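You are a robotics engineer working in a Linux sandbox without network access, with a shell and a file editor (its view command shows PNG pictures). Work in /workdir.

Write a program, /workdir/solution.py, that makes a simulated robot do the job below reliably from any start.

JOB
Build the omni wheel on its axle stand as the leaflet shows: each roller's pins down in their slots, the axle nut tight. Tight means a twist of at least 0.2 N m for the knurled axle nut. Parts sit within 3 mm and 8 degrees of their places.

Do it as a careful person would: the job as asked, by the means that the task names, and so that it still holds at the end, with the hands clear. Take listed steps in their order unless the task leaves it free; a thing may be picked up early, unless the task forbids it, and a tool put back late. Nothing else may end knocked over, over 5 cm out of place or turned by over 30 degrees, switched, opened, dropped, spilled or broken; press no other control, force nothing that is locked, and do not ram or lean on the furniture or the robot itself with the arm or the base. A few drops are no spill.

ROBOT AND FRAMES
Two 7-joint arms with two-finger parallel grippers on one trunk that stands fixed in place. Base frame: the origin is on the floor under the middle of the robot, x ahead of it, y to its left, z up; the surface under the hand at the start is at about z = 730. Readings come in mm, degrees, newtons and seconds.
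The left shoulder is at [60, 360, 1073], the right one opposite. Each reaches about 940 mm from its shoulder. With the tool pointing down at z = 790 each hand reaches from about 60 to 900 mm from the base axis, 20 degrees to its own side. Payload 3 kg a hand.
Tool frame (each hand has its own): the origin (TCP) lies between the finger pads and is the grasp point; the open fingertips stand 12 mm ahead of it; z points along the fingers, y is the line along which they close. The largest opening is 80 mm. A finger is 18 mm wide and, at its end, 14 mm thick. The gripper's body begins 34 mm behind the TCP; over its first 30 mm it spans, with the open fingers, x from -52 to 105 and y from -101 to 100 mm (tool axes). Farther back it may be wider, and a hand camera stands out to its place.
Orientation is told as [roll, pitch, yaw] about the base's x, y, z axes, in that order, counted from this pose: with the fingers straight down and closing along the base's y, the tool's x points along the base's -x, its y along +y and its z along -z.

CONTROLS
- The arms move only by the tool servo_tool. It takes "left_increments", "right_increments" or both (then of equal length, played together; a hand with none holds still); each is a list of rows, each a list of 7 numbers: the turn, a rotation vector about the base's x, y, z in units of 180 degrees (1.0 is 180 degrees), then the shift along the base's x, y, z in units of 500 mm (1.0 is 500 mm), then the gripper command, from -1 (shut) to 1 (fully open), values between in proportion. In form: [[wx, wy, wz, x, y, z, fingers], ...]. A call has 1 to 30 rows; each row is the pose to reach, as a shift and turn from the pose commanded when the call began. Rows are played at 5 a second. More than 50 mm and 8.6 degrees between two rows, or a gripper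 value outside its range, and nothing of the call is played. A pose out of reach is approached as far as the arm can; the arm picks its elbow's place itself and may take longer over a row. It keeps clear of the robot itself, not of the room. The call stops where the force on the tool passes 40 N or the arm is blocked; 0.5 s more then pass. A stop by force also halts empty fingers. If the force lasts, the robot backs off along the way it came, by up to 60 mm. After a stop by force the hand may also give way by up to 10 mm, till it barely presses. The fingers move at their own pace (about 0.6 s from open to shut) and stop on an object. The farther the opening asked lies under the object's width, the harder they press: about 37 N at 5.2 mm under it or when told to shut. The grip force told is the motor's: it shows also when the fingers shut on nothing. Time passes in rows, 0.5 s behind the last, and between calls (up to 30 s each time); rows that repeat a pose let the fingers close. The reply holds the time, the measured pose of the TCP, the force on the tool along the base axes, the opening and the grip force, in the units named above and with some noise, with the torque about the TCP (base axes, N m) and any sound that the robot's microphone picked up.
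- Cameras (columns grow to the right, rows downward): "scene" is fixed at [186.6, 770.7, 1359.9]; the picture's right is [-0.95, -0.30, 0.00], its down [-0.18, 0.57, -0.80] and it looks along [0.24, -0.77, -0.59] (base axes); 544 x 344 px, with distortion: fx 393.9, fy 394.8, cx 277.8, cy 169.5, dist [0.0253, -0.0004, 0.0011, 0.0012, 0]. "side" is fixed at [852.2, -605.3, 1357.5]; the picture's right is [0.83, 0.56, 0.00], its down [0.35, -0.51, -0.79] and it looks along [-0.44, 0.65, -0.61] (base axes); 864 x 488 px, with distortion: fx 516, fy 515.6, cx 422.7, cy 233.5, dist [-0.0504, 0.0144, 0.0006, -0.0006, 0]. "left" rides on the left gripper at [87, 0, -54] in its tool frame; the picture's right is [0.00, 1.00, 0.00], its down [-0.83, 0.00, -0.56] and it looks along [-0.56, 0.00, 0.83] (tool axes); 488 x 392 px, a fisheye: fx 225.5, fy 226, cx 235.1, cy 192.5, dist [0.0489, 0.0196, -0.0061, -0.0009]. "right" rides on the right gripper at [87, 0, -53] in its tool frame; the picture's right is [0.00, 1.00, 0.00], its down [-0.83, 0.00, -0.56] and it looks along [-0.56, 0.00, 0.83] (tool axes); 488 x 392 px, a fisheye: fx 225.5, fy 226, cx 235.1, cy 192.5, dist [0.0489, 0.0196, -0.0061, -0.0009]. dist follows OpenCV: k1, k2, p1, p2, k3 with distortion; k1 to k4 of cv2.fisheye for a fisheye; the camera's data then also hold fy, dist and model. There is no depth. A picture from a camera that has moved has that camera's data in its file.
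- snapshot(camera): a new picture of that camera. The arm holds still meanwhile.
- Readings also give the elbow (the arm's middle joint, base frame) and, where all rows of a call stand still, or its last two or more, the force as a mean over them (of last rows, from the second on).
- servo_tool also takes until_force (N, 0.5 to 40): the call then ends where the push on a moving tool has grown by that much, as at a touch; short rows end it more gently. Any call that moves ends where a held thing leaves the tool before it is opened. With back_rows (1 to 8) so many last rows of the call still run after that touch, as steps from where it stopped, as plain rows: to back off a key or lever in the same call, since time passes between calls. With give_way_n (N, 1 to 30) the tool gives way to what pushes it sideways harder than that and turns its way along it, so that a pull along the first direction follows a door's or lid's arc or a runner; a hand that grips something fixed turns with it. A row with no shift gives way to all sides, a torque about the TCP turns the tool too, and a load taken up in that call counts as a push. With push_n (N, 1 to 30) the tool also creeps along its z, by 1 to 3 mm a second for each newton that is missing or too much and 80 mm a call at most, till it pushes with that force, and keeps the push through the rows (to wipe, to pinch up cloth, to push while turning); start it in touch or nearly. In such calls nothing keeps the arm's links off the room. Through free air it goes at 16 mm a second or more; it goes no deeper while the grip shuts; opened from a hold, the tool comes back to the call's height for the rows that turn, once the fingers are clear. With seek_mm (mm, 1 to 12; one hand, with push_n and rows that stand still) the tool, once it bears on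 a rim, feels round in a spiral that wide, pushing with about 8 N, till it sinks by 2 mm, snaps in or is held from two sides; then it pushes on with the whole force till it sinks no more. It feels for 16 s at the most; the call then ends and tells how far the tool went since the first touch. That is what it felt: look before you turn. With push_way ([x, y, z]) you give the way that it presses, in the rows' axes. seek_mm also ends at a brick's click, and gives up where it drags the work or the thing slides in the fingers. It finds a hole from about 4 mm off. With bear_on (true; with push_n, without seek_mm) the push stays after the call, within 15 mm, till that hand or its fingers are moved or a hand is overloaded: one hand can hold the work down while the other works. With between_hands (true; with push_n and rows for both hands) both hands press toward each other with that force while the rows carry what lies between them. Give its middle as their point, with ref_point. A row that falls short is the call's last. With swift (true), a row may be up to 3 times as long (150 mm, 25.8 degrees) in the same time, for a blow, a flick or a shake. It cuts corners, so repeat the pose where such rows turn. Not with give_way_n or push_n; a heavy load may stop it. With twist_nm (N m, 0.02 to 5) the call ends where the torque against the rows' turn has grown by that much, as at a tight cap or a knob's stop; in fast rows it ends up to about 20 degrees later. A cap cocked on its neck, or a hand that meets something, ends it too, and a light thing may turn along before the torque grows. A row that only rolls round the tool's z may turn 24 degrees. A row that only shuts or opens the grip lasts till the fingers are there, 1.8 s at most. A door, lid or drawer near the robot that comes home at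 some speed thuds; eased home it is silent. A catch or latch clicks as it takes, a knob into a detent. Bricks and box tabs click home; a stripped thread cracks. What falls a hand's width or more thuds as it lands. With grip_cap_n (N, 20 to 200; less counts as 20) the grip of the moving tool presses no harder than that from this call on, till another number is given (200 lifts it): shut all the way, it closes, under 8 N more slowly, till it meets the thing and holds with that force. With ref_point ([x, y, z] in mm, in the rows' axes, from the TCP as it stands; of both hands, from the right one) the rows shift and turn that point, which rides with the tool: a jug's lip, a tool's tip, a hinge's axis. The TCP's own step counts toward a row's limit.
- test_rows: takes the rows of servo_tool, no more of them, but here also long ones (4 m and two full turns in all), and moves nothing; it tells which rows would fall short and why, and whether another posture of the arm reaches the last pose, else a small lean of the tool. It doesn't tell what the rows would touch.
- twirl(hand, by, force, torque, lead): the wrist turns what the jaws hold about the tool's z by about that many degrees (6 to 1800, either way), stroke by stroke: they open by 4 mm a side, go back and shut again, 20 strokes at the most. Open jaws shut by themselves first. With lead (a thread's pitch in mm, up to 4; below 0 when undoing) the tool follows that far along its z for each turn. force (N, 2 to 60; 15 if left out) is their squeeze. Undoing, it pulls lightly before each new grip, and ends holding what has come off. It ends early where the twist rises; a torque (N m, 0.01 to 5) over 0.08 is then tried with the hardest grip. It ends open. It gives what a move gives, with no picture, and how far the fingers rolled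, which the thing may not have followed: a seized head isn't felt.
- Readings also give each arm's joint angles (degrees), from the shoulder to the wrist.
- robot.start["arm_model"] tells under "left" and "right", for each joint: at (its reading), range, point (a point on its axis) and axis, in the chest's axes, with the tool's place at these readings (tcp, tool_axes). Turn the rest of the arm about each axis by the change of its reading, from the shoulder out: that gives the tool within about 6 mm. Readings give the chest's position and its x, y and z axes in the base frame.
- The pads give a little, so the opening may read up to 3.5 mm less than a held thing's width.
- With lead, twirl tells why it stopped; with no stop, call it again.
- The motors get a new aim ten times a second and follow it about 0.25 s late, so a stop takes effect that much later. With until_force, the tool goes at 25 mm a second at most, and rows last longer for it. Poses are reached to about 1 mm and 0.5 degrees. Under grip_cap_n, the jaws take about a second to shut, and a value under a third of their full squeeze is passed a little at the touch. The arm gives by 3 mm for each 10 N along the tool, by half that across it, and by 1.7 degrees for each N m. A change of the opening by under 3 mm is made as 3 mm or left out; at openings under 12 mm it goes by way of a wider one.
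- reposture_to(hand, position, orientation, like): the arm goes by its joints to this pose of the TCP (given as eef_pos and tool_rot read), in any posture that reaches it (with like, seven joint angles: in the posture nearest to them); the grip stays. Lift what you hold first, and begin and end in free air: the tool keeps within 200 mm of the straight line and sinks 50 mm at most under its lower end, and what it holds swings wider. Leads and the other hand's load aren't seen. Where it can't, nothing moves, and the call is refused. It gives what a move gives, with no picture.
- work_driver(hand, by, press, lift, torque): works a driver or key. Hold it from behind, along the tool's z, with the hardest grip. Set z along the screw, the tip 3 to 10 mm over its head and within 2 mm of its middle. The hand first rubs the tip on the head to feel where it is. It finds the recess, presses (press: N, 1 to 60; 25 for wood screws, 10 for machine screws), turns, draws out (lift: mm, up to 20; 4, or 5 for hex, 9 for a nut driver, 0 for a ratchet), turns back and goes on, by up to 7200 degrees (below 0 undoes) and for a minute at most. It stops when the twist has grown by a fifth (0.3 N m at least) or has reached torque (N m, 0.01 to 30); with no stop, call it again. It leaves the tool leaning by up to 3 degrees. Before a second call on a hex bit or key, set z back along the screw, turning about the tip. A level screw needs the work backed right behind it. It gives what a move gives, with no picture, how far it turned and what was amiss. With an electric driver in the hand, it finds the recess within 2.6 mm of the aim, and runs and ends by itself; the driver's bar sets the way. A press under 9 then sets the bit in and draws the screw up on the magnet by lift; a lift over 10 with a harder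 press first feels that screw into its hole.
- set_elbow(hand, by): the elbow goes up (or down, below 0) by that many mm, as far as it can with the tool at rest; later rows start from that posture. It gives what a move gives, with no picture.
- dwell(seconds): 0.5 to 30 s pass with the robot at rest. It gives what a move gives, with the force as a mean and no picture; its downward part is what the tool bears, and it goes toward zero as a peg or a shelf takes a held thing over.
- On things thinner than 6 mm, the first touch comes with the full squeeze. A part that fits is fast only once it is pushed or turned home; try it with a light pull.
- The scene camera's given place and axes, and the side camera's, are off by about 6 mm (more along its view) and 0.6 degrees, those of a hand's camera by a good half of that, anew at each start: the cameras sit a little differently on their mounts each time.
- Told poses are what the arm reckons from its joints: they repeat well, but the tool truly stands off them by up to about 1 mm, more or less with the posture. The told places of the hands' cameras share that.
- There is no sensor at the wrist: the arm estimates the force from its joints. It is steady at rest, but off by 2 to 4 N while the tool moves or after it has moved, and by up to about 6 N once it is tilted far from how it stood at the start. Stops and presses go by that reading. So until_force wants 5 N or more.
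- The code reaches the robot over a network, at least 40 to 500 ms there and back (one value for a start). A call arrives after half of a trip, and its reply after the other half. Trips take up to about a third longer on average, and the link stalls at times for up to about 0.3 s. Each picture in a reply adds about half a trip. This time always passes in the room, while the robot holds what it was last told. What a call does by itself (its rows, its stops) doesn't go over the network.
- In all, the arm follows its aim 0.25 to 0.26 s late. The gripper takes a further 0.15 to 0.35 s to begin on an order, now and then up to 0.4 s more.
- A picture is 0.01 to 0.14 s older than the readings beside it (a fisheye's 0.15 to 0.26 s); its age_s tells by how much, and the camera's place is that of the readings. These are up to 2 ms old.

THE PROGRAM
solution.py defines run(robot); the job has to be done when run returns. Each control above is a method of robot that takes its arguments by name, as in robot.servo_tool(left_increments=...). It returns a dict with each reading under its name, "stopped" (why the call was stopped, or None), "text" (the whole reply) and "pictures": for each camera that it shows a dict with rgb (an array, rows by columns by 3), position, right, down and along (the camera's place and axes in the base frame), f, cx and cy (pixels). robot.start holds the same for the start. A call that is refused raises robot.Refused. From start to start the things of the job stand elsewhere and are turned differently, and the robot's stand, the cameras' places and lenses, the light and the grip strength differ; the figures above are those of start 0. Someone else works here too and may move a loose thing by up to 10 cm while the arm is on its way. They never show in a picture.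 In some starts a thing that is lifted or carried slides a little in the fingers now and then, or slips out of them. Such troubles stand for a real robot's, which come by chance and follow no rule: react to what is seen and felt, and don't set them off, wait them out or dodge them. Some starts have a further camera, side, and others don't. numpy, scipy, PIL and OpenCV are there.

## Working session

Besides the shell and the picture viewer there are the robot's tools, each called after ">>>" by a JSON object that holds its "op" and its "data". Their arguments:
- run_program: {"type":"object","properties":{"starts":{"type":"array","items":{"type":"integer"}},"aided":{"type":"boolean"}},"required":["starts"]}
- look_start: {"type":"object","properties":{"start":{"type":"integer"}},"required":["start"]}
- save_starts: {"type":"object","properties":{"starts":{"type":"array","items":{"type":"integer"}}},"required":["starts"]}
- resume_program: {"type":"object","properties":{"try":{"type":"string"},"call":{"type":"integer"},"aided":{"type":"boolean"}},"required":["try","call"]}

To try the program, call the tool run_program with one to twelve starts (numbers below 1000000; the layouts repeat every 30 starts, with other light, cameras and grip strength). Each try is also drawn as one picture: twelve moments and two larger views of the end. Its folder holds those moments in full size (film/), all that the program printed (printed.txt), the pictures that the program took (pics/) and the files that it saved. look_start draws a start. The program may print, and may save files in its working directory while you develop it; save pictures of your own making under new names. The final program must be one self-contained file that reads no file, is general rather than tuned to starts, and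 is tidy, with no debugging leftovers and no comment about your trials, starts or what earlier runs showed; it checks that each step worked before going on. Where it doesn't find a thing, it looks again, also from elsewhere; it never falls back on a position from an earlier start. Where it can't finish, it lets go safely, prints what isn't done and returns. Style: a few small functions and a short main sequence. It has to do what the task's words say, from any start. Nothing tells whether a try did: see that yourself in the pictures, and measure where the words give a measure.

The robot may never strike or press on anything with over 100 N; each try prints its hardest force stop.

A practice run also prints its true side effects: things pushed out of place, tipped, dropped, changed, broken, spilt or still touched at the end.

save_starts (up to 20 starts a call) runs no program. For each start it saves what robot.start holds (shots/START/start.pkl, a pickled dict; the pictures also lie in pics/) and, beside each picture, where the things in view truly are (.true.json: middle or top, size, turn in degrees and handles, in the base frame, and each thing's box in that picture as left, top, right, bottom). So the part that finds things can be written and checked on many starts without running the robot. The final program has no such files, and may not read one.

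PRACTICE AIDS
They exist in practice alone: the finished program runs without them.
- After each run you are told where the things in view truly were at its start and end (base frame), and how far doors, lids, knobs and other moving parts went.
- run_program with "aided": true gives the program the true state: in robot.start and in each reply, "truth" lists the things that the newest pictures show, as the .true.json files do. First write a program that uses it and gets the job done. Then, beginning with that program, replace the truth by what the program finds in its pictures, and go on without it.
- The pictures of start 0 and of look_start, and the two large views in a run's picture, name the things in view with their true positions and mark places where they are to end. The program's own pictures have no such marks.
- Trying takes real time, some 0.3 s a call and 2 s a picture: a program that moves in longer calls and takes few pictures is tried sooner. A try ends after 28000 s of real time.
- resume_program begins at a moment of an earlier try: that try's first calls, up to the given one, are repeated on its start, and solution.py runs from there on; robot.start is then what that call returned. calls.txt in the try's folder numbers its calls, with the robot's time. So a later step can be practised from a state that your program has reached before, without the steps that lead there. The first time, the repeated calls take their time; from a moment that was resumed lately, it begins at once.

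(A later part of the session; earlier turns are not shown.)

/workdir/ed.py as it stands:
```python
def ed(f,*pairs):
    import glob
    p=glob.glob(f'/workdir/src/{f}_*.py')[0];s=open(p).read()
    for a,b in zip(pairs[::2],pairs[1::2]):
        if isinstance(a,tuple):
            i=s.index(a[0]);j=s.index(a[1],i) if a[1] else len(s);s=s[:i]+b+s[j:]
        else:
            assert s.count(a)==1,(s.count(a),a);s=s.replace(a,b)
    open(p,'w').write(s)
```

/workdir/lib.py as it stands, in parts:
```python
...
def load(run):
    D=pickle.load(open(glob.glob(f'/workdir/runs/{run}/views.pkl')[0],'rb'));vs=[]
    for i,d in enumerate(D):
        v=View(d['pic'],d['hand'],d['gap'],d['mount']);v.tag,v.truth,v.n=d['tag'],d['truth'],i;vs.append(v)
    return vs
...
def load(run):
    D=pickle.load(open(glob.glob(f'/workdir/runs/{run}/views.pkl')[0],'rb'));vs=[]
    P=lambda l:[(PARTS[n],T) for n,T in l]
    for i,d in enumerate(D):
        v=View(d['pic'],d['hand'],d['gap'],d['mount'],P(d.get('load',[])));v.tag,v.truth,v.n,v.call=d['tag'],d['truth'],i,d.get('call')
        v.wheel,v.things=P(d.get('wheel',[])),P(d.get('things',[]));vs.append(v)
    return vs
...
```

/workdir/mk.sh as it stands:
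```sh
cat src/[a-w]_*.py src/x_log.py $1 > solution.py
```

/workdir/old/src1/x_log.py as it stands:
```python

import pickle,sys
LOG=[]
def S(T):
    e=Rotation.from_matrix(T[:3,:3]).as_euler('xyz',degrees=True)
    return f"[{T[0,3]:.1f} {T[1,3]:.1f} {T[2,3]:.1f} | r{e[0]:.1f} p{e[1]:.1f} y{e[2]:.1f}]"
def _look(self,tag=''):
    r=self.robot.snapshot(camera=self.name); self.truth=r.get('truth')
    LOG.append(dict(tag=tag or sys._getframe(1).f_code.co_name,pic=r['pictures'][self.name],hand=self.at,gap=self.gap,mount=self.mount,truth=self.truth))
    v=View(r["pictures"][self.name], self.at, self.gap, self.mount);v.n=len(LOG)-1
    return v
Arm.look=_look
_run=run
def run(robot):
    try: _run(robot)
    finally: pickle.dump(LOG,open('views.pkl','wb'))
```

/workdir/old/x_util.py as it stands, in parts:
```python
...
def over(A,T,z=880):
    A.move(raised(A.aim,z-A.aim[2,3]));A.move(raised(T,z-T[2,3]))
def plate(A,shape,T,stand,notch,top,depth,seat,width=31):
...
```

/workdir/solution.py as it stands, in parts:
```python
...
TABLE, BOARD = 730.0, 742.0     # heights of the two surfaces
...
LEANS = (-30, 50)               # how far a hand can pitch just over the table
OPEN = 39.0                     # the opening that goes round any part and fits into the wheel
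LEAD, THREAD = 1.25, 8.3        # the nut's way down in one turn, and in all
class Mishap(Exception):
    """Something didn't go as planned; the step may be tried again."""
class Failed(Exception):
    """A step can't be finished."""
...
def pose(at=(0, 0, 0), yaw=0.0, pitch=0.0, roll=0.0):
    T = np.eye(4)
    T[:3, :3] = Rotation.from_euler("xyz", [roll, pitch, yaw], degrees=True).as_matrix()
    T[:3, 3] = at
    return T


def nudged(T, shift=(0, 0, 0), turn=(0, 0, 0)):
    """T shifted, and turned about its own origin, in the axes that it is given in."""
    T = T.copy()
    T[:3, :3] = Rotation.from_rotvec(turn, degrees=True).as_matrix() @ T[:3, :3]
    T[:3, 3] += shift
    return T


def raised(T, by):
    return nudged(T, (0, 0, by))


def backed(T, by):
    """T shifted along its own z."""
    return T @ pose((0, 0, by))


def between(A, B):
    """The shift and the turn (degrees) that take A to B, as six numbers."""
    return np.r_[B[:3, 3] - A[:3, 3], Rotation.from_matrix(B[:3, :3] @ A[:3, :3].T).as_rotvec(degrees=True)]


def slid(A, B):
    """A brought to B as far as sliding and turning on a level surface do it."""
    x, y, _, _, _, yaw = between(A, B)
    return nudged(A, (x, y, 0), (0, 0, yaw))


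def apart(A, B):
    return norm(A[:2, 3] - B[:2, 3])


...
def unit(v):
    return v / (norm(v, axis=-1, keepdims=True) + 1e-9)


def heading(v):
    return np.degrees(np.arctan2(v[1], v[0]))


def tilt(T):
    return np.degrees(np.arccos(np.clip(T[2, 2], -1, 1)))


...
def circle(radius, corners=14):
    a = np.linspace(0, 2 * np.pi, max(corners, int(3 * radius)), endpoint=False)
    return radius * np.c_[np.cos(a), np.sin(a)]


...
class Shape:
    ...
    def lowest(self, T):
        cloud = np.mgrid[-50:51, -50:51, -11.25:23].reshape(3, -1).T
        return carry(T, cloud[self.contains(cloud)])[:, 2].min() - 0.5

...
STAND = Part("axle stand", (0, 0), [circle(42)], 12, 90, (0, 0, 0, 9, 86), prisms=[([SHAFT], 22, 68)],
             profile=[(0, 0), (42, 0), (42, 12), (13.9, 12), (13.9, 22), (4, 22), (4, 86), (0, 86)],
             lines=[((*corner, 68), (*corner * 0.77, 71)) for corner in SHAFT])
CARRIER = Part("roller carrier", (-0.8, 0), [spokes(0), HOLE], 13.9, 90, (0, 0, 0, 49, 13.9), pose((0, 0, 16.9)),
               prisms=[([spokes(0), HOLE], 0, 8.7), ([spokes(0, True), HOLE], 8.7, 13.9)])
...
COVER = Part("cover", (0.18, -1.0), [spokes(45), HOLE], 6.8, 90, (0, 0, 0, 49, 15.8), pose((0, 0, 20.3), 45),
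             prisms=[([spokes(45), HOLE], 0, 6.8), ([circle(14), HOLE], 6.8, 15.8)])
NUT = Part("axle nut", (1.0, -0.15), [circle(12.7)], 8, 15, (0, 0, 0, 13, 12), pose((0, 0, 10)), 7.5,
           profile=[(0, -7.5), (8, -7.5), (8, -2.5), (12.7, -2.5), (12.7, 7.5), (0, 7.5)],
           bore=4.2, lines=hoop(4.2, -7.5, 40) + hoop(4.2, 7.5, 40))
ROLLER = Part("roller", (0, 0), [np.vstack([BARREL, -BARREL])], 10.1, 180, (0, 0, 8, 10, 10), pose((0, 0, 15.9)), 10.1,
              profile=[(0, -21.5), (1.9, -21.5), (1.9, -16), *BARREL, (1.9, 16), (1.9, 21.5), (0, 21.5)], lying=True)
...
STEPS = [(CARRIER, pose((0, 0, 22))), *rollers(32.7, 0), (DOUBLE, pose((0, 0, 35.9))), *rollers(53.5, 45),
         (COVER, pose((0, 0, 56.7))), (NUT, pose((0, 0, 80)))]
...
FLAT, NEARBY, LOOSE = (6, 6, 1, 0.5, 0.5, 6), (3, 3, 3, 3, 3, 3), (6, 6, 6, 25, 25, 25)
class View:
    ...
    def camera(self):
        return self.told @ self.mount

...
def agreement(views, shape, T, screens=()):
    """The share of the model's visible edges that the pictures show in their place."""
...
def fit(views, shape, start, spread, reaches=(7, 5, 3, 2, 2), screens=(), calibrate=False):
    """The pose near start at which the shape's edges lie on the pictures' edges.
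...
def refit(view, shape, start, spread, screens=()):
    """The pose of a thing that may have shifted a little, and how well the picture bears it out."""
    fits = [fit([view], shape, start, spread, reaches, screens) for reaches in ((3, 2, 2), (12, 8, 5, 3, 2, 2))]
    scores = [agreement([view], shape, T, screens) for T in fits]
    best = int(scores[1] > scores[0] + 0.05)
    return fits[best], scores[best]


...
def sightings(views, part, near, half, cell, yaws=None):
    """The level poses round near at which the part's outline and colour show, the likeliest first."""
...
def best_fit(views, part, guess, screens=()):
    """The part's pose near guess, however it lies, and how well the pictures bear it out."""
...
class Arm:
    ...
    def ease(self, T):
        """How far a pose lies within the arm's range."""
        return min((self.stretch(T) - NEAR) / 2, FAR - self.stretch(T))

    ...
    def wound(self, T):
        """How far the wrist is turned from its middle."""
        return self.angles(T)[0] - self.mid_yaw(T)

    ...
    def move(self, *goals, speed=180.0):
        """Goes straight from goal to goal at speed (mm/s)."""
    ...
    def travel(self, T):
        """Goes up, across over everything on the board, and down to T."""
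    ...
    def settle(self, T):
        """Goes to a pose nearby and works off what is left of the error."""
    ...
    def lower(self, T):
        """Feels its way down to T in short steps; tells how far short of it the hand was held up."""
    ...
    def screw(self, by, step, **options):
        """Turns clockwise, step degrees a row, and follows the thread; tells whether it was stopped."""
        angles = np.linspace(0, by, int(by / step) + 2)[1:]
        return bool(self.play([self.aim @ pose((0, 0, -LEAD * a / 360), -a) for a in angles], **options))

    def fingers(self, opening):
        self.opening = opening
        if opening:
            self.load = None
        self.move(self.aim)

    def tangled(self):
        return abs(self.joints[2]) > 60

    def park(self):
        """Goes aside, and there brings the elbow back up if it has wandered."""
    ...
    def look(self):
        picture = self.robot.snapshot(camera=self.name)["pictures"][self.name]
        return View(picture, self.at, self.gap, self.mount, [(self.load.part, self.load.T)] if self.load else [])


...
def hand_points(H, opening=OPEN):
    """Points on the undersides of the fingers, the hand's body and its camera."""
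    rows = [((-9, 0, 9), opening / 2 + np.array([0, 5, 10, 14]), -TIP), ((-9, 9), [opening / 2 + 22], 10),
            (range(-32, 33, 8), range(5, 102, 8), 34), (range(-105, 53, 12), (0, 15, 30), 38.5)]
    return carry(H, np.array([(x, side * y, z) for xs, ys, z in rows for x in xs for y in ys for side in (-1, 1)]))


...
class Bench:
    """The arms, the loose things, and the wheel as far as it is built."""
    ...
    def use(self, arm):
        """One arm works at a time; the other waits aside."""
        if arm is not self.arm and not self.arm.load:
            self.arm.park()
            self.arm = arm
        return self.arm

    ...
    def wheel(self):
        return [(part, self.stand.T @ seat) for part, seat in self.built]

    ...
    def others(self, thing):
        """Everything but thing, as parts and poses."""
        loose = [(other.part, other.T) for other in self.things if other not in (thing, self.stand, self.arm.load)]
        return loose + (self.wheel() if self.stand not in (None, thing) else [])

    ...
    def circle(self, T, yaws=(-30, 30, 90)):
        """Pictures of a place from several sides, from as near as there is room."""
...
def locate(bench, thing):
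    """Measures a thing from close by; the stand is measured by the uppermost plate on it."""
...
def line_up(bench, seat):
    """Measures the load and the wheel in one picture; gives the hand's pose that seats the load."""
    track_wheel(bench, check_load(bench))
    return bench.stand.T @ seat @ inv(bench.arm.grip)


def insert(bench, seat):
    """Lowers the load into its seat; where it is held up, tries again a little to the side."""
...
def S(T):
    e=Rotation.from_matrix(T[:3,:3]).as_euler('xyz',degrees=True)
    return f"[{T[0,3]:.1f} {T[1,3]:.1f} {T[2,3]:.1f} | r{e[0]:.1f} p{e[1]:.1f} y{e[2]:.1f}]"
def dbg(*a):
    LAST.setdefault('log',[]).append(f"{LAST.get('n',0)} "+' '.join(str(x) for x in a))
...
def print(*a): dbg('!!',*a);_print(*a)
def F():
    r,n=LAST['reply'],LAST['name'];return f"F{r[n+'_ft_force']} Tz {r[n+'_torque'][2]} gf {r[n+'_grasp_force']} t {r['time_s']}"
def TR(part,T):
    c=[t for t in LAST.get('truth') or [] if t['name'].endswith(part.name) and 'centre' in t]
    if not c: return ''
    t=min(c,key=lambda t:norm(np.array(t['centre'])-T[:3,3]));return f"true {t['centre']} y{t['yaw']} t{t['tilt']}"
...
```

```bash
cd /workdir; cp -r src old/src_$(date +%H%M); cat > /tmp/e1.py <<'E'
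import sys; sys.path.insert(0,'/workdir')
from ed import ed
ed('a','LEANS = (-30, 50)  ','LEANS = (-25, 48)  ')
ed('b','''         (COVER, pose((0, 0, 56.7))), (NUT, pose((0, 0, 80)))]''','''         (COVER, pose((0, 0, 56.7))), (NUT, raised(NUT_HOME, THREAD))]''',
'''# The leaflet's steps: each part with its seat in the stand's frame.
''','''# The leaflet's steps: each part with its seat in the stand's frame. The nut's is where its thread begins.
NUT_HOME = pose((0, 0, 80))
''',
'''        self.turns = [pose(yaw=yaw) for yaw in range(0, 360, period)]
''','''        self.turns, self.rolls = [pose(yaw=yaw) for yaw in range(0, 360, period)], rest > 0
''')
ed('c','''FLAT, NEARBY, LOOSE = (6, 6, 1, 0.5, 0.5, 6), (3, 3, 3, 3, 3, 3), (6, 6, 6, 25, 25, 25)''',
'''SLIDING, FLAT = (3, 3, 0.1, 0.1, 0.1, 3), (6, 6, 1, 0.5, 0.5, 6)
NEARBY, LOOSE = (3, 3, 3, 3, 3, 3), (6, 6, 6, 25, 25, 25)''',
'max(len(hits), 25))','max(len(hits), 25 * len(views)))')
ed('d',('def best_fit',None),'''def best_fit(views, part, guess, screens):
    """The part's pose near guess, however it lies, and how well the pictures bear it out."""
    def vacant(T):
        return all(norm(between(T, place)[:3]) > 10 for other, place in screens if other is part)

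    seen = next(filter(vacant, sightings(views, part, guess, (45, 45), 1.5)), guess)
    ray = sum(unit(view.camera()[:3, 3] - seen[:3, 3]) for view in views)
    ways = {STAND: [(yaw, 0) for yaw in range(0, 90, 15)],
            NUT: [(0, 0), (0, 180), *product(range(0, 360, 45), (40, 90, 140))]}
    starts = [nudged(seen, -depth * ray / ray[2]) @ pose((0, 0, 0), *way)
              for way in ways.get(part, [(0, 0)]) for depth in (0, 9)]
    fits = [fit(views, part, start, LOOSE, (9, 7, 5, 3, 2, 2), screens) for start in (guess, *starts)]
    return max(((T, vacant(T) * agreement(views, part, T, screens)) for T in fits), key=lambda pair: pair[1])


''')
ed('e','''        """Goes up, across over everything on the board, and down to T."""
''','''        """Goes up, across over everything on the board, and down to T."""
        if not self.opening and not self.load:
            self.fingers(OPEN)
''',
('    def screw(','    def fingers'),'''    def screw(self, by, twist, press=0.0):
        """Turns clockwise along the thread, and press mm deeper; tells whether that much twist stopped it."""
        shares = np.linspace(0, 1, int(by / 8) + 2)[1:]
        poses = [self.aim @ pose((0, 0, -share * (LEAD * by / 360 + press)), -share * by) for share in shares]
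        stopped = self.play(poses, twist_nm=twist)
        if stopped and "torque" not in stopped:
            raise Mishap(stopped)
        return bool(stopped)

''')
ed('f','''    """A part and where it was last seen; it is sure while that is known closely."""

    def __init__(self, part, T, sure=False):
        self.part, self.T, self.sure = part, T, sure
''','''    """A part, where it was last seen, whether that is known closely, and the grips tried on it."""

    def __init__(self, part, T, sure=False):
        self.part, self.T, self.sure, self.tried = part, T, sure, []
''',
'''    def room(self''','''    def screens(self, thing):
        """What may hide some of a thing; for the stand, of its uppermost plate."""
        if thing is self.stand:
            return [(part, T) for part, T in self.wheel() if part is not self.top()[0]]
        return [(part, T) for part, T in self.others(thing) if apart(T, thing.T) < 90]

    def room(self''',
'''        return [step for step in self.built if step[0] is not ROLLER][-1]''','''        return [(part, seat) for part, seat in self.built if not part.rolls][-1]''',
'''        views = bench.circle(guess)
        T, score = best_fit(views, part, guess)
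''','''        thing.T = guess @ inv(seat)
        views = bench.circle(guess)
        T, score = best_fit(views, part, guess, bench.screens(thing))
''',
'(8 if part.rest else 2.5)','(8 if part.rolls else 2.5)')
ed('g',('def grips','def check_load'),'''def nut_grips(T):
    """Hand poses, leaning every way, that take a toppled nut across its rim."""
    floor = NUT.lowest(T) + 1.2
    for turn, pitch in product(NUT.turns, (LEANS[0], -12, 0, 25, LEANS[1])):
        H = pose(backed(T, 2.5)[:3, 3], heading(T[:, 2])) @ turn @ pose(pitch=pitch)
        H = H @ pose((-5 * np.sign(pitch) * (tilt(T) > 135), 0, 8))
        if abs(H[:3, 1] @ T[:3, 2]) < 0.15:
            yield raised(H, max(0, floor - hand_points(H)[:, 2].min()))


def grips(thing):
    """Hand poses and openings for taking a thing, each with its trouble."""
    part, T = thing.part, thing.T
    options = [(T @ turn @ part.grip, OPEN, 0) for turn in part.turns if tilt(T) < (15 if part.rolls else 45)]
    options += [(backed(H, 1.5), OPEN, 30) for H, _, _ in options]
    if part is ROLLER:
        options += [(T @ turn @ pose((0, 0, 6), 90), 28, 2 * DETOUR) for turn in part.turns]
    if part is NUT:
        options += [(H, OPEN, 2 * DETOUR + lean(inv(H) @ T)[1]) for H in nut_grips(T)]
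    return options


def plan_pick(bench, thing, seat):
    """Chooses the arm and opening; gives the hand's pose, and whether the thing can go straight to its seat."""
    def cost(option):
        arm, H, opening, trouble = option
        failures = sum(other is arm and norm(between(before, H)) < 20 for other, before in thing.tried)
        return bench.cost(arm, H, thing, opening) + trouble + 5 * (arm is not bench.arm) + 15 * failures ** 2

    goal = pose((bench.stand.T @ seat)[:3, 3] + (0, 0, 50))
    best = min(((arm, H, opening, trouble + DETOUR * (arm.ease(goal) < 3))
                for H, opening, trouble in grips(thing) for arm in bench.arms), key=cost, default=None)
    if not best or np.isinf(cost(best)):
        raise Mishap("there is no room to take it")
    arm, H, opening, trouble = best
    dbg('plan', thing.part.name, arm.name, S(H), trouble, round(bench.room(hand_points(H, opening), thing), 1))
    thing.tried.append((arm, H))
    bench.use(arm).opening = opening
    return H, trouble < DETOUR


def pick(bench, thing, seat):
    """Takes a thing up; tells whether it can be mounted from this grip."""
    H, direct = plan_pick(bench, thing, seat)
    arm, grip = bench.arm, inv(H) @ thing.T
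    arm.travel(backed(H, 18))
    view = arm.look()
    seen, score = refit(view, thing.part, thing.T, SLIDING if thing.part.rolls else NEARBY, bench.screens(thing))
    dbg(' pre', view.n, between(thing.T, seen).round(1), round(score, 2))
    if score < 0.3:
        raise Mishap("it isn't where it was")
    thing.T = seen
    arm.settle(backed(seen @ inv(grip), 14))
    if arm.lower(seen @ inv(grip)) > 2.3:
        raise Mishap("the fingers don't go down round it")
    arm.fingers(0)
    dbg(' gap', arm.gap, between(arm.aim, arm.at).round(1))
    arm.load, arm.grip = thing, grip
    arm.move(raised(arm.aim, 12), speed=30)
    return direct


''',
('def set_aside','def line_up'),'''def free_spot(bench, seat):
    """A place for the load, clear of everything, in reach also of the arm that is to mount it."""
    def merit(T):
        free = bench.room(raised(T, 0.5)[None, :3, 3], arm.load, board=False) - arm.load.part.bulk[2]
        away = min(apart(T, bench.stand.T), 240)
        return min(free, 50, arm.ease(T), builder.ease(T), away - 90) + away / 10 - apart(T, arm.at) / 100

    arm, builder = bench.arm, max(bench.arms, key=lambda other: other.ease(bench.stand.T @ seat))
    return max((bench.board @ pose((x, y, 0)) for x in range(-100, 101, 20) for y in range(-260, 261, 20)), key=merit)


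def set_aside(bench, seat):
    """Puts the load down on the board, as upright as can be."""
    arm, thing, spot = bench.arm, bench.arm.load, free_spot(bench, seat)
    H = pose(spot[:3, 3], 0, lean(arm.grip)[0])
    H = raised(H, BOARD + 1 - min(thing.part.lowest(H @ arm.grip), hand_points(H)[:, 2].min()))
    H = min((nudged(H, turn=(0, 0, yaw)) for yaw in range(0, 360, 15)), key=lambda H: bench.cost(arm, raised(H, 2), thing))
    dbg('aside', S(H), round(bench.cost(arm, raised(H, 2), thing), 1))
    arm.travel(raised(H, 14))
    arm.lower(H)
    arm.fingers(OPEN)
    arm.move(backed(arm.aim, 25), speed=50)


def track_wheel(bench, view, yaws=(0,)):
    """Corrects the stand's place by the uppermost plate on it; it may have turned by about one of yaws."""
    stand, before, fits = bench.stand, bench.stand.T, []
    top, level = bench.top()
    spread = (*FLAT[:5], 0.1) if top is STAND else FLAT
    for yaw in yaws:
        stand.T = before @ pose(yaw=yaw)
        fits.append(refit(view, top, stand.T @ level, spread, bench.screens(stand)))
    T, score = max(fits, key=lambda pair: pair[1])
    dbg(' wheel', (between(inv(view.hand) @ before @ level, inv(view.hand) @ T)).round(1), round(score, 2))
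    stand.T = before
    if score < 0.4:
        raise Mishap("the stand isn't where it was")
    stand.T = slid(before, T @ inv(level))


''',
'''        H = line_up(bench, seat @ pose(yaw=yaw * (part is CARRIER))) @ pose((x, y, 0))
        arm.settle(backed(H, height))
        short = THREAD if part is NUT else 0 if part is ROLLER else max(0, 54 - (inv(bench.stand.T) @ H)[2, 3])
''','''        H = line_up(bench, seat @ pose(yaw=yaw if part is CARRIER else yaw / 5)) @ pose((x, y, 0))
        arm.settle(backed(H, height))
        short = 0 if part.rolls else max(0, 54 - (inv(bench.stand.T) @ H)[2, 3])    # the palm stays over the axle
''',
'if left < 3:','if left < 2.3:',
('def regrip_nut',None),'''def is_seated(bench, thing, seat):
    x, y, z = (inv(bench.stand.T @ seat) @ thing.T)[:3, 3]
    play, depth = {ROLLER: (1.7, 2), NUT: (2.5, THREAD + 3)}.get(thing.part, (4, 2))
    return np.hypot(x, y) < play and -depth < z < 2 and tilt(thing.T) < (5 if thing.part.rolls else 2)


def release(bench, seat):
    """Lets go, and checks that the part stays in its seat."""
    arm, thing = bench.arm, bench.arm.load
    arm.fingers(OPEN - 1)
    arm.move(backed(arm.aim, 22), arm.aim @ pose((0, 0, 25), -np.copysign(30, arm.wound(arm.aim))), speed=60)
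    view = arm.look()
    if thing.part.rolls:
        track_wheel(bench, view)
    spread = SLIDING if thing.part.rolls else NEARBY
    thing.T, score = refit(view, thing.part, bench.stand.T @ seat, spread, bench.wheel())
    dbg(' seated', view.n, between(bench.stand.T @ seat, thing.T).round(1), round(score, 2), TR(thing.part, thing.T), np.round(arm.joints).astype(int))
    if score < 0.45 or not is_seated(bench, thing, seat):
        raise Mishap("it doesn't sit in its seat")


def over_nut(arm, nut, height=0.0):
    """The hand's pose at the nut, with the wrist wound back for a stroke."""
    H = nut.T @ NUT.grip
    return H @ pose((0, 0, height), 135 - arm.wound(H))


def regrip_nut(bench, nut):
    """Lets go, winds the wrist back and takes the nut anew; tells how high over the cover it stands."""
    arm = bench.arm
    arm.fingers(OPEN)
    arm.move(over_nut(arm, nut, 4))
    view = arm.look()
    track_wheel(bench, view, (0, -15, -30, -45))
    home, heights = bench.stand.T @ NUT_HOME, np.arange(-2, 14, 0.25)
    scores = ndimage.uniform_filter([agreement([view], NUT, backed(home, h), bench.wheel()) for h in heights], 5)
    dbg(' nut', view.n, heights[scores.argmax()], round(scores.max(), 2), TR(NUT, home), TR(STAND, home))
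    if scores.max() < 0.45:
        raise Mishap("it isn't on the thread")
    nut.T = backed(home, heights[scores.argmax()])
    arm.settle(over_nut(arm, nut))
    arm.fingers(0)
    return heights[scores.argmax()]


def run_down(bench, nut):
    """Turns the nut in long strokes till it is just over the cover; tells how far over."""
    bench.arm.travel(over_nut(bench.arm, nut, 4))
    for _ in range(14):
        height = regrip_nut(bench, nut)
        if height < 1.3:
            return height
        stopped = bench.arm.screw(min(270, (height - 0.9) * 360 / LEAD), 0.4)
        dbg(' stroke', stopped, round(135 - bench.arm.wound(bench.arm.at)), bench.arm.gap, F())
    raise Mishap("it doesn't run down")


def tighten(bench, nut):
    """Turns the nut home, pressing so that the stand keeps its place.

    It is tight when it has twice stopped the hand or taken the stand along, or when the fingers
    have turned on well past the end of the thread.
    """
    arm, firm = bench.arm, 0
    height = run_down(bench, nut)
    for _ in range(int((height + 0.7) * 6 / LEAD) + 3):
        before = bench.stand.T
        arm.move(backed(arm.aim, -1.5))
        stopped = arm.screw(60, TWIST, press=2.5)
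        dbg(' final', stopped, round(135 - arm.wound(arm.at)), arm.gap, F())
        height = regrip_nut(bench, nut)
        firm = firm + 1 if stopped or between(bench.stand.T, before)[5] > 8 else 0
        if firm == 2:
            break
    if height > 1.1:
        raise Mishap("it isn't down on the cover")


# ---------------------------------------------------------------- the job

def mount(bench, thing, seat):
    """One go at a step of the leaflet; tells whether the step is now done."""
    if bench.arm.load:
        set_aside(bench, seat)
    for each in (bench.stand, thing):
        if not each.sure:
            locate(bench, each)
    thing.sure = False
    if not is_seated(bench, thing, seat):
        if not pick(bench, thing, seat):
            return False
        insert(bench, seat)
        release(bench, seat)
    if thing.part is NUT:
        tighten(bench, thing)
    bench.things.remove(thing)
    bench.built.append((thing.part, seat))
    return True


def clear_hands(bench):
    if bench.arm.load:
        set_aside(bench, pose())
    bench.arm.park()


def persist(name, action, bench, *arguments):
    """Repeats an action till it has worked."""
    for _ in range(10):
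        try:
            if bench.arm.tangled():
                bench.arm.park()
            if action(bench, *arguments) is not False:
                return
        except Mishap as why:
            print(f"{name}: {why}")
            if bench.stand:
                bench.stand.sure = False
    raise Failed(f"{name} keeps failing")


def build(bench):
    persist("looking round", take_stock, bench)
    for part, seat in STEPS:
        pieces = [thing for thing in bench.things if thing.part is part]
        thing = min(pieces, key=lambda piece: apart(piece.T, bench.stand.T))
        persist(f"mounting the {part.name}", mount, bench, thing, seat)
    print("The wheel is built and its nut is tight.")


def run(robot):
    bench = Bench(robot)
    try:
        try:
            build(bench)
        finally:
            persist("clearing the hands", clear_hands, bench)
    except Failed as why:
        left = [part.name for part, _ in STEPS[len(bench.built) - 1:]]
        print(f"Stopped: {why}. Not mounted: {', '.join(left) or 'nothing'}.")
''',
'''def lean(grip):''','''DETOUR = 50     # the trouble of setting a thing down on the way to its seat


def lean(grip):''')
ed('a','''LEAD, THREAD = 1.25, 8.3        # the nut's way down in one turn, and in all
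''','''LEAD, THREAD = 1.25, 8.3        # the nut's way down in one turn, and in all
TWIST = 0.35                    # N m; the 0.2 that is asked, and what the arm's reading may be off
''')
ed('x',"and 'joints allow' not in l","and 'joints allow' not in l and 'stops so far' not in l")
E
python3 /tmp/e1.py && sh mk.sh && python3 -m pyflakes solution.py 2>&1 | head; python3 -c "import solution"
```

```text
python3.13: No module named pyflakes
```

>>> {"op": "run_program", "data": {"starts": [0,11,15,18,6,7], "aided": true}}

```text
start 0: the program ran to its end; ended at 1235 s after 626 calls; force stops 0; side effects: none; picture: runs/025_start0/film.png
truly, at the start (base frame, mm): axle stand middle [365.0, 30.0, 785.0], turned 15.0 degrees; roller carrier middle [543.0, 36.0, 749.0], turned -116.0 degrees; double carrier middle [442.0, 336.0, 750.0], turned -45.0 degrees; spoked cover middle [540.0, 168.0, 750.0], turned -172.0 degrees; rubber roller middle [345.0, -139.0, 753.0], turned -91.0 degrees; rubber roller middle [345.0, -181.0, 753.0], turned -91.0 degrees; rubber roller middle [344.0, -223.0, 753.0], turned -91.0 degrees; rubber roller middle [344.0, -265.0, 753.0], turned -91.0 degrees; rubber roller middle [445.0, -140.0, 753.0], turned -91.0 degrees; rubber roller middle [445.0, -182.0, 753.0], turned -91.0 degrees; rubber roller middle [444.0, -224.0, 753.0], turned -91.0 degrees; rubber roller middle [444.0, -266.0, 753.0], turned -91.0 degrees; knurled axle nut middle [506.0, -353.0, 737.0], turned 58.0 degrees; omni wheel leaflet middle [758.0, 142.0, 863.0], turned -86.0 degrees; blue project board middle [422.0, 0.0, 743.0], turned -91.0 degrees
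truly, at the end (base frame, mm): axle stand middle [358.0, 28.0, 785.0], turned -22.0 degrees; roller carrier middle [358.0, 28.0, 771.0], turned 157.0 degrees; double carrier middle [358.0, 28.0, 788.0], turned -23.0 degrees; spoked cover middle [358.0, 28.0, 807.0], turned 157.0 degrees; rubber roller middle [395.0, 14.0, 774.0], turned 157.0 degrees; rubber roller middle [321.0, 44.0, 774.0], turned -23.0 degrees; rubber roller middle [394.0, 44.0, 795.0], turned -158.0 degrees; rubber roller middle [321.0, 14.0, 795.0], turned -158.0 degrees; rubber roller middle [373.0, 65.0, 774.0], turned -112.0 degrees; rubber roller middle [343.0, -8.0, 774.0], turned -113.0 degrees; rubber roller middle [342.0, 65.0, 795.0], turned -67.0 degrees; rubber roller middle [373.0, -8.0, 795.0], turned 113.0 degrees; knurled axle nut middle [358.0, 28.0, 822.0], turned -138.0 degrees; brown mailer right outer wall middle [397.0, 635.0, 731.0], turned to -0.0 degrees (shut 90.0, open 0.0); brown mailer right wall top middle [397.0, 600.0, 731.0], turned to 0.0 degrees (shut 90.0, open 0.0); brown mailer right inner wall middle [397.0, 566.0, 731.0], turned to 0.0 degrees (shut 90.0, open 0.0)
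truly, parts that move: brown mailer right inner wall turns from 90 (shut) to 0 (open) degrees: 0 at the start, 0 to 0 on the way, 0 at the end; brown mailer right wall top turns from 90 (shut) to 0 (open) degrees: 0 at the start, 0 to 0 on the way, 0 at the end; brown mailer right outer wall turns from 90 (shut) to 0 (open) degrees: -0 at the start, -0 to -0 on the way, -0 at the end
The wheel is built and its nut is tight.

start 11: the program ran to its end; ended at 1292 s after 776 calls; force stops 0; side effects: none; picture: runs/025_start11/film.png
truly, at the start (base frame, mm): axle stand middle [589.0, -125.0, 785.0], turned -94.0 degrees; roller carrier middle [470.0, 272.0, 749.0], turned 41.0 degrees; double carrier middle [460.0, 418.0, 752.0], turned 48.0 degrees; spoked cover middle [605.0, 197.0, 750.0], turned 13.0 degrees; rubber roller middle [393.0, -18.0, 753.0], turned -91.0 degrees; rubber roller middle [392.0, -60.0, 753.0], turned -91.0 degrees; rubber roller middle [391.0, -102.0, 753.0], turned -91.0 degrees; rubber roller middle [390.0, -144.0, 753.0], turned -91.0 degrees; rubber roller middle [493.0, -20.0, 753.0], turned -91.0 degrees; rubber roller middle [492.0, -62.0, 753.0], turned -91.0 degrees; rubber roller middle [491.0, -104.0, 753.0], turned -91.0 degrees; rubber roller middle [490.0, -146.0, 753.0], turned -91.0 degrees; knurled axle nut middle [299.0, 241.0, 743.0], turned 89.0 degrees; omni wheel leaflet middle [813.0, 180.0, 863.0], turned -97.0 degrees; blue project board middle [470.0, 121.0, 743.0], turned -91.0 degrees
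truly, at the end (base frame, mm): axle stand middle [587.0, -124.0, 785.0], turned -102.0 degrees; roller carrier middle [587.0, -123.0, 771.0], turned -102.0 degrees; double carrier middle [587.0, -123.0, 788.0], turned -12.0 degrees; spoked cover middle [587.0, -123.0, 807.0], turned -12.0 degrees; rubber roller middle [620.0, -101.0, 795.0], turned -147.0 degrees; rubber roller middle [608.0, -156.0, 795.0], turned 123.0 degrees; rubber roller middle [554.0, -145.0, 795.0], turned 33.0 degrees; rubber roller middle [566.0, -90.0, 795.0], turned -57.0 degrees; rubber roller middle [625.0, -131.0, 774.0], turned -12.0 degrees; rubber roller middle [578.0, -162.0, 774.0], turned -102.0 degrees; rubber roller middle [596.0, -85.0, 774.0], turned 78.0 degrees; rubber roller middle [548.0, -114.0, 774.0], turned -13.0 degrees; knurled axle nut middle [587.0, -124.0, 822.0], turned -178.0 degrees; servo horn pack middle [520.0, 620.0, 738.0], turned -12.0 degrees; brown mailer right inner wall middle [447.0, 716.0, 731.0], turned to 0.0 degrees (shut 90.0, open 0.0); brown mailer right wall top middle [447.0, 750.0, 731.0], turned to 0.0 degrees (shut 90.0, open 0.0)
truly, parts that move: brown mailer right inner wall turns from 90 (shut) to 0 (open) degrees: 0 at the start, 0 to 0 on the way, 0 at the end; brown mailer right wall top turns from 90 (shut) to 0 (open) degrees: 0 at the start, 0 to 0 on the way, 0 at the end
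mounting the axle nut: the hand can't get there
mounting the axle nut: the hand can't get there
mounting the axle nut: the hand can't get there
mounting the axle nut: the hand can't get there
mounting the axle nut: the hand can't get there
mounting the axle nut: the hand can't get there
The wheel is built and its nut is tight.

start 15: the program ran to its end; ended at 1305 s after 907 calls; force stops 1, the hardest at 40 N; side effects: none; picture: runs/025_start15/film.png
truly, at the start (base frame, mm): axle stand middle [712.0, -270.0, 785.0], turned 88.0 degrees; roller carrier middle [654.0, -52.0, 749.0], turned -102.0 degrees; double carrier middle [652.0, 140.0, 752.0], turned 95.0 degrees; spoked cover middle [488.0, -41.0, 750.0], turned -96.0 degrees; rubber roller middle [495.0, -201.0, 753.0], turned -91.0 degrees; rubber roller middle [494.0, -243.0, 753.0], turned -91.0 degrees; rubber roller middle [493.0, -285.0, 753.0], turned -91.0 degrees; rubber roller middle [493.0, -327.0, 753.0], turned -91.0 degrees; rubber roller middle [595.0, -202.0, 753.0], turned -91.0 degrees; rubber roller middle [594.0, -244.0, 753.0], turned -91.0 degrees; rubber roller middle [593.0, -286.0, 753.0], turned -91.0 degrees; rubber roller middle [593.0, -328.0, 753.0], turned -91.0 degrees; knurled axle nut middle [536.0, -389.0, 743.0], turned -6.0 degrees; blue project board middle [572.0, -62.0, 743.0], turned -91.0 degrees
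truly, at the end (base frame, mm): axle stand middle [719.0, -282.0, 785.0], turned 36.0 degrees; roller carrier middle [719.0, -282.0, 771.0], turned 126.0 degrees; double carrier middle [719.0, -282.0, 788.0], turned 36.0 degrees; spoked cover middle [719.0, -282.0, 807.0], turned -144.0 degrees; rubber roller middle [712.0, -321.0, 795.0], turned -99.0 degrees; rubber roller middle [679.0, -276.0, 795.0], turned 171.0 degrees; rubber roller middle [725.0, -243.0, 795.0], turned -99.0 degrees; rubber roller middle [757.0, -289.0, 795.0], turned 171.0 degrees; rubber roller middle [741.0, -314.0, 774.0], turned -54.0 degrees; rubber roller middle [695.0, -251.0, 774.0], turned 126.0 degrees; rubber roller middle [751.0, -259.0, 774.0], turned -144.0 degrees; rubber roller middle [686.0, -305.0, 774.0], turned -144.0 degrees; knurled axle nut middle [719.0, -282.0, 822.0], turned -36.0 degrees; brown mailer right front ear middle [460.0, 595.0, 731.0], turned to -0.0 degrees (shut 90.0, open 0.0); brown mailer front wall middle [459.0, 710.0, 731.0], turned to 0.0 degrees (shut 90.0, open 0.0); brown mailer right outer wall middle [547.0, 585.0, 731.0], turned to -0.0 degrees (shut 90.0, open 0.0)
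truly, parts that move: brown mailer right inner wall turns from 90 (shut) to 0 (open) degrees: 0 at the start, 0 to 0 on the way, 0 at the end; brown mailer right front ear turns from 90 (shut) to 0 (open) degrees: -0 at the start, -0 to -0 on the way, -0 at the end; brown mailer right outer wall turns from 90 (shut) to 0 (open) degrees: -0 at the start, -0 to -0 on the way, -0 at the end; brown mailer front wall turns from 90 (shut) to 0 (open) degrees: 0 at the start, 0 to 0 on the way, 0 at the end; brown mailer right wall top turns from 90 (shut) to 0 (open) degrees: 0 at the start, 0 to 0 on the way, 0 at the end
mounting the roller: it doesn't go into its seat
mounting the roller: it slipped out of the fingers
mounting the roller: it isn't where it was
mounting the roller: stopped in row 2 (right hand): the force on the tool passed its limit at 40 N (the readings are from after the stop); the commanded pose is now the measured one
The wheel is built and its nut is tight.

start 18: the program ran to its end; ended at 1003 s after 724 calls; force stops 0; side effects: none; picture: runs/025_start18/film.png
truly, at the start (base frame, mm): axle stand middle [560.0, 52.0, 785.0], turned 29.0 degrees; roller carrier middle [603.0, 395.0, 749.0], turned -159.0 degrees; double carrier middle [694.0, 109.0, 752.0], turned -105.0 degrees; spoked cover middle [443.0, 290.0, 750.0], turned -134.0 degrees; rubber roller middle [500.0, -36.0, 753.0], turned -90.0 degrees; rubber roller middle [500.0, -78.0, 753.0], turned -90.0 degrees; rubber roller middle [500.0, -120.0, 753.0], turned -90.0 degrees; rubber roller middle [499.0, -162.0, 753.0], turned -90.0 degrees; rubber roller middle [600.0, -37.0, 753.0], turned -90.0 degrees; rubber roller middle [600.0, -79.0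, 753.0], turned -90.0 degrees; rubber roller middle [600.0, -121.0, 753.0], turned -90.0 degrees; rubber roller middle [599.0, -163.0, 753.0], turned -90.0 degrees; knurled axle nut middle [406.0, 142.0, 741.0], turned 124.0 degrees; blue project board middle [576.0, 104.0, 743.0], turned -90.0 degrees; omni wheel leaflet middle [912.0, 150.0, 863.0], turned -103.0 degrees
truly, at the end (base frame, mm): axle stand middle [560.0, 52.0, 785.0], turned 30.0 degrees; roller carrier middle [560.0, 52.0, 771.0], turned 121.0 degrees; double carrier middle [560.0, 52.0, 788.0], turned 31.0 degrees; spoked cover middle [560.0, 52.0, 807.0], turned -60.0 degrees; rubber roller middle [526.0, 32.0, 774.0], turned 31.0 degrees; rubber roller middle [594.0, 72.0, 774.0], turned -149.0 degrees; rubber roller middle [550.0, 14.0, 795.0], turned -104.0 degrees; rubber roller middle [570.0, 90.0, 795.0], turned -104.0 degrees; rubber roller middle [540.0, 86.0, 774.0], turned -59.0 degrees; rubber roller middle [580.0, 18.0, 774.0], turned -59.0 degrees; rubber roller middle [522.0, 62.0, 795.0], turned -14.0 degrees; rubber roller middle [598.0, 42.0, 795.0], turned -14.0 degrees; knurled axle nut middle [405.0, 142.0, 741.0], turned 126.0 degrees; brown mailer right inner wall middle [547.0, 716.0, 731.0], turned to 0.0 degrees (shut 90.0, open 0.0); brown mailer right front ear middle [460.0, 795.0, 731.0], turned to -0.0 degrees (shut 90.0, open 0.0); brown mailer right wall top middle [547.0, 750.0, 731.0], turned to 0.0 degrees (shut 90.0, open 0.0)
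truly, parts that move: brown mailer right inner wall turns from 90 (shut) to 0 (open) degrees: 0 at the start, 0 to 0 on the way, 0 at the end; brown mailer right front ear turns from 90 (shut) to 0 (open) degrees: -0 at the start, -0 to -0 on the way, -0 at the end; brown mailer right wall top turns from 90 (shut) to 0 (open) degrees: 0 at the start, 0 to 0 on the way, 0 at the end
mounting the double carrier: the fingers don't go down round it
mounting the double carrier: the fingers don't go down round it
mounting the roller: it slipped out of the fingers
mounting the cover: it slipped out of the fingers
mounting the axle nut: there is no room to take it
mounting the axle nut: there is no room to take it
mounting the axle nut: there is no room to take it
mounting the axle nut: there is no room to take it
mounting the axle nut: there is no room to take it
mounting the axle nut: there is no room to take it
mounting the axle nut: there is no room to take it
mounting the axle nut: there is no room to take it
mounting the axle nut: there is no room to take it
mounting the axle nut: there is no room to take it
Stopped: mounting the axle nut keeps failing. Not mounted: axle nut.

start 6: the program ran to its end; ended at 1160 s after 667 calls; force stops 0; side effects: none; picture: runs/025_start6/film.png
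truly, at the start (base frame, mm): axle stand middle [437.0, 3.0, 785.0], turned 120.0 degrees; roller carrier middle [383.0, 133.0, 749.0], turned 3.0 degrees; double carrier middle [620.0, 236.0, 752.0], turned 178.0 degrees; spoked cover middle [475.0, 275.0, 750.0], turned 50.0 degrees; rubber roller middle [453.0, -167.0, 753.0], turned -88.0 degrees; rubber roller middle [455.0, -209.0, 753.0], turned -88.0 degrees; rubber roller middle [456.0, -251.0, 753.0], turned -88.0 degrees; rubber roller middle [457.0, -293.0, 753.0], turned -88.0 degrees; rubber roller middle [553.0, -164.0, 753.0], turned -88.0 degrees; rubber roller middle [555.0, -206.0, 753.0], turned -88.0 degrees; rubber roller middle [556.0, -248.0, 753.0], turned -88.0 degrees; rubber roller middle [557.0, -290.0, 753.0], turned -88.0 degrees; knurled axle nut middle [437.0, -111.0, 749.0], turned 150.0 degrees; blue project board middle [524.0, -24.0, 743.0], turned -88.0 degrees; omni wheel leaflet middle [849.0, -51.0, 863.0], turned -99.0 degrees; servo horn pack middle [570.0, 420.0, 738.0], turned -12.0 degrees
truly, at the end (base frame, mm): axle stand middle [437.0, 6.0, 785.0], turned 111.0 degrees; roller carrier middle [437.0, 6.0, 771.0], turned -71.0 degrees; double carrier middle [437.0, 6.0, 788.0], turned -160.0 degrees; spoked cover middle [437.0, 6.0, 807.0], turned 20.0 degrees; rubber roller middle [424.0, 43.0, 774.0], turned -71.0 degrees; rubber roller middle [450.0, -31.0, 774.0], turned -71.0 degrees; rubber roller middle [402.0, 22.0, 795.0], turned -25.0 degrees; rubber roller middle [473.0, -11.0, 795.0], turned -25.0 degrees; rubber roller middle [400.0, -7.0, 774.0], turned -161.0 degrees; rubber roller middle [474.0, 19.0, 774.0], turned 19.0 degrees; rubber roller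 middle [420.0, -30.0, 795.0], turned -115.0 degrees; rubber roller middle [454.0, 41.0, 795.0], turned -115.0 degrees; knurled axle nut middle [437.0, 6.0, 822.0], turned -121.0 degrees; brown mailer right front ear middle [410.0, 595.0, 731.0], turned to -0.0 degrees (shut 90.0, open 0.0); brown mailer right outer wall middle [497.0, 585.0, 731.0], turned to -0.0 degrees (shut 90.0, open 0.0); brown mailer front wall middle [409.0, 710.0, 731.0], turned to 0.0 degrees (shut 90.0, open 0.0)
truly, parts that move: brown mailer right inner wall turns from 90 (shut) to 0 (open) degrees: 0 at the start, 0 to 0 on the way, 0 at the end; brown mailer right wall top turns from 90 (shut) to 0 (open) degrees: 0 at the start, 0 to 0 on the way, 0 at the end; brown mailer right front ear turns from 90 (shut) to 0 (open) degrees: -0 at the start, -0 to -0 on the way, -0 at the end; brown mailer right outer wall turns from 90 (shut) to 0 (open) degrees: -0 at the start, -0 to -0 on the way, -0 at the end; brown mailer front wall turns from 90 (shut) to 0 (open) degrees: 0 at the start, 0 to 0 on the way, 0 at the end
mounting the axle nut: it isn't where it was
The wheel is built and its nut is tight.

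start 7: the program ran to its end; ended at 464 s after 311 calls; force stops 0; side effects: none; picture: runs/025_start7/film.png
truly, at the start (base frame, mm): axle stand middle [493.0, 64.0, 785.0], turned -42.0 degrees; roller carrier middle [520.0, 220.0, 749.0], turned -162.0 degrees; double carrier middle [600.0, 418.0, 752.0], turned -122.0 degrees; spoked cover middle [647.0, 212.0, 750.0], turned -82.0 degrees; rubber roller middle [449.0, -31.0, 753.0], turned -92.0 degrees; rubber roller middle [447.0, -73.0, 753.0], turned -92.0 degrees; rubber roller middle [446.0, -115.0, 753.0], turned -92.0 degrees; rubber roller middle [445.0, -157.0, 753.0], turned -92.0 degrees; rubber roller middle [548.0, -34.0, 753.0], turned -92.0 degrees; rubber roller middle [547.0, -76.0, 753.0], turned -92.0 degrees; rubber roller middle [546.0, -118.0, 753.0], turned -92.0 degrees; rubber roller middle [545.0, -160.0, 753.0], turned -92.0 degrees; knurled axle nut middle [604.0, 122.0, 749.0], turned 25.0 degrees; omni wheel leaflet middle [822.0, 56.0, 863.0], turned -88.0 degrees; blue project board middle [527.0, 107.0, 743.0], turned -92.0 degrees
truly, at the end (base frame, mm): axle stand middle [493.0, 64.0, 785.0], turned -42.0 degrees; roller carrier middle [493.0, 64.0, 771.0], turned 142.0 degrees; double carrier middle [600.0, 418.0, 752.0], turned -122.0 degrees; spoked cover middle [647.0, 212.0, 750.0], turned -82.0 degrees; rubber roller middle [518.0, 95.0, 774.0], turned 52.0 degrees; rubber roller middle [469.0, 33.0, 774.0], turned -129.0 degrees; rubber roller middle [446.0, -115.0, 753.0], turned -92.0 degrees; rubber roller middle [445.0, -157.0, 753.0], turned -92.0 degrees; rubber roller middle [462.0, 88.0, 774.0], turned 142.0 degrees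; rubber roller middle [524.0, 39.0, 774.0], turned -39.0 degrees; rubber roller middle [546.0, -118.0, 753.0], turned -92.0 degrees; rubber roller middle [545.0, -160.0, 753.0], turned -92.0 degrees; knurled axle nut middle [604.0, 122.0, 749.0], turned 25.0 degrees; brown mailer right inner wall middle [497.0, 666.0, 731.0], turned to 0.0 degrees (shut 90.0, open 0.0); brown mailer right wall top middle [497.0, 700.0, 731.0], turned to 0.0 degrees (shut 90.0, open 0.0); brown mailer right front ear middle [410.0, 745.0, 731.0], turned to -0.0 degrees (shut 90.0, open 0.0)
truly, parts that move: brown mailer right inner wall turns from 90 (shut) to 0 (open) degrees: 0 at the start, 0 to 0 on the way, 0 at the end; brown mailer right wall top turns from 90 (shut) to 0 (open) degrees: 0 at the start, 0 to 0 on the way, 0 at the end; brown mailer right front ear turns from 90 (shut) to 0 (open) degrees: -0 at the start, -0 to -0 on the way, -0 at the end
mounting the roller: it doesn't sit in its seat
mounting the roller: there is no room to take it
mounting the roller: there is no room to take it
mounting the roller: there is no room to take it
mounting the roller: there is no room to take it
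mounting the roller: there is no room to take it
mounting the roller: there is no room to take it
mounting the roller: there is no room to take it
mounting the roller: there is no room to take it
mounting the roller: there is no room to take it
Stopped: mounting the roller keeps failing. Not mounted: roller, double carrier, roller, roller, roller, roller, cover, axle nut.
```

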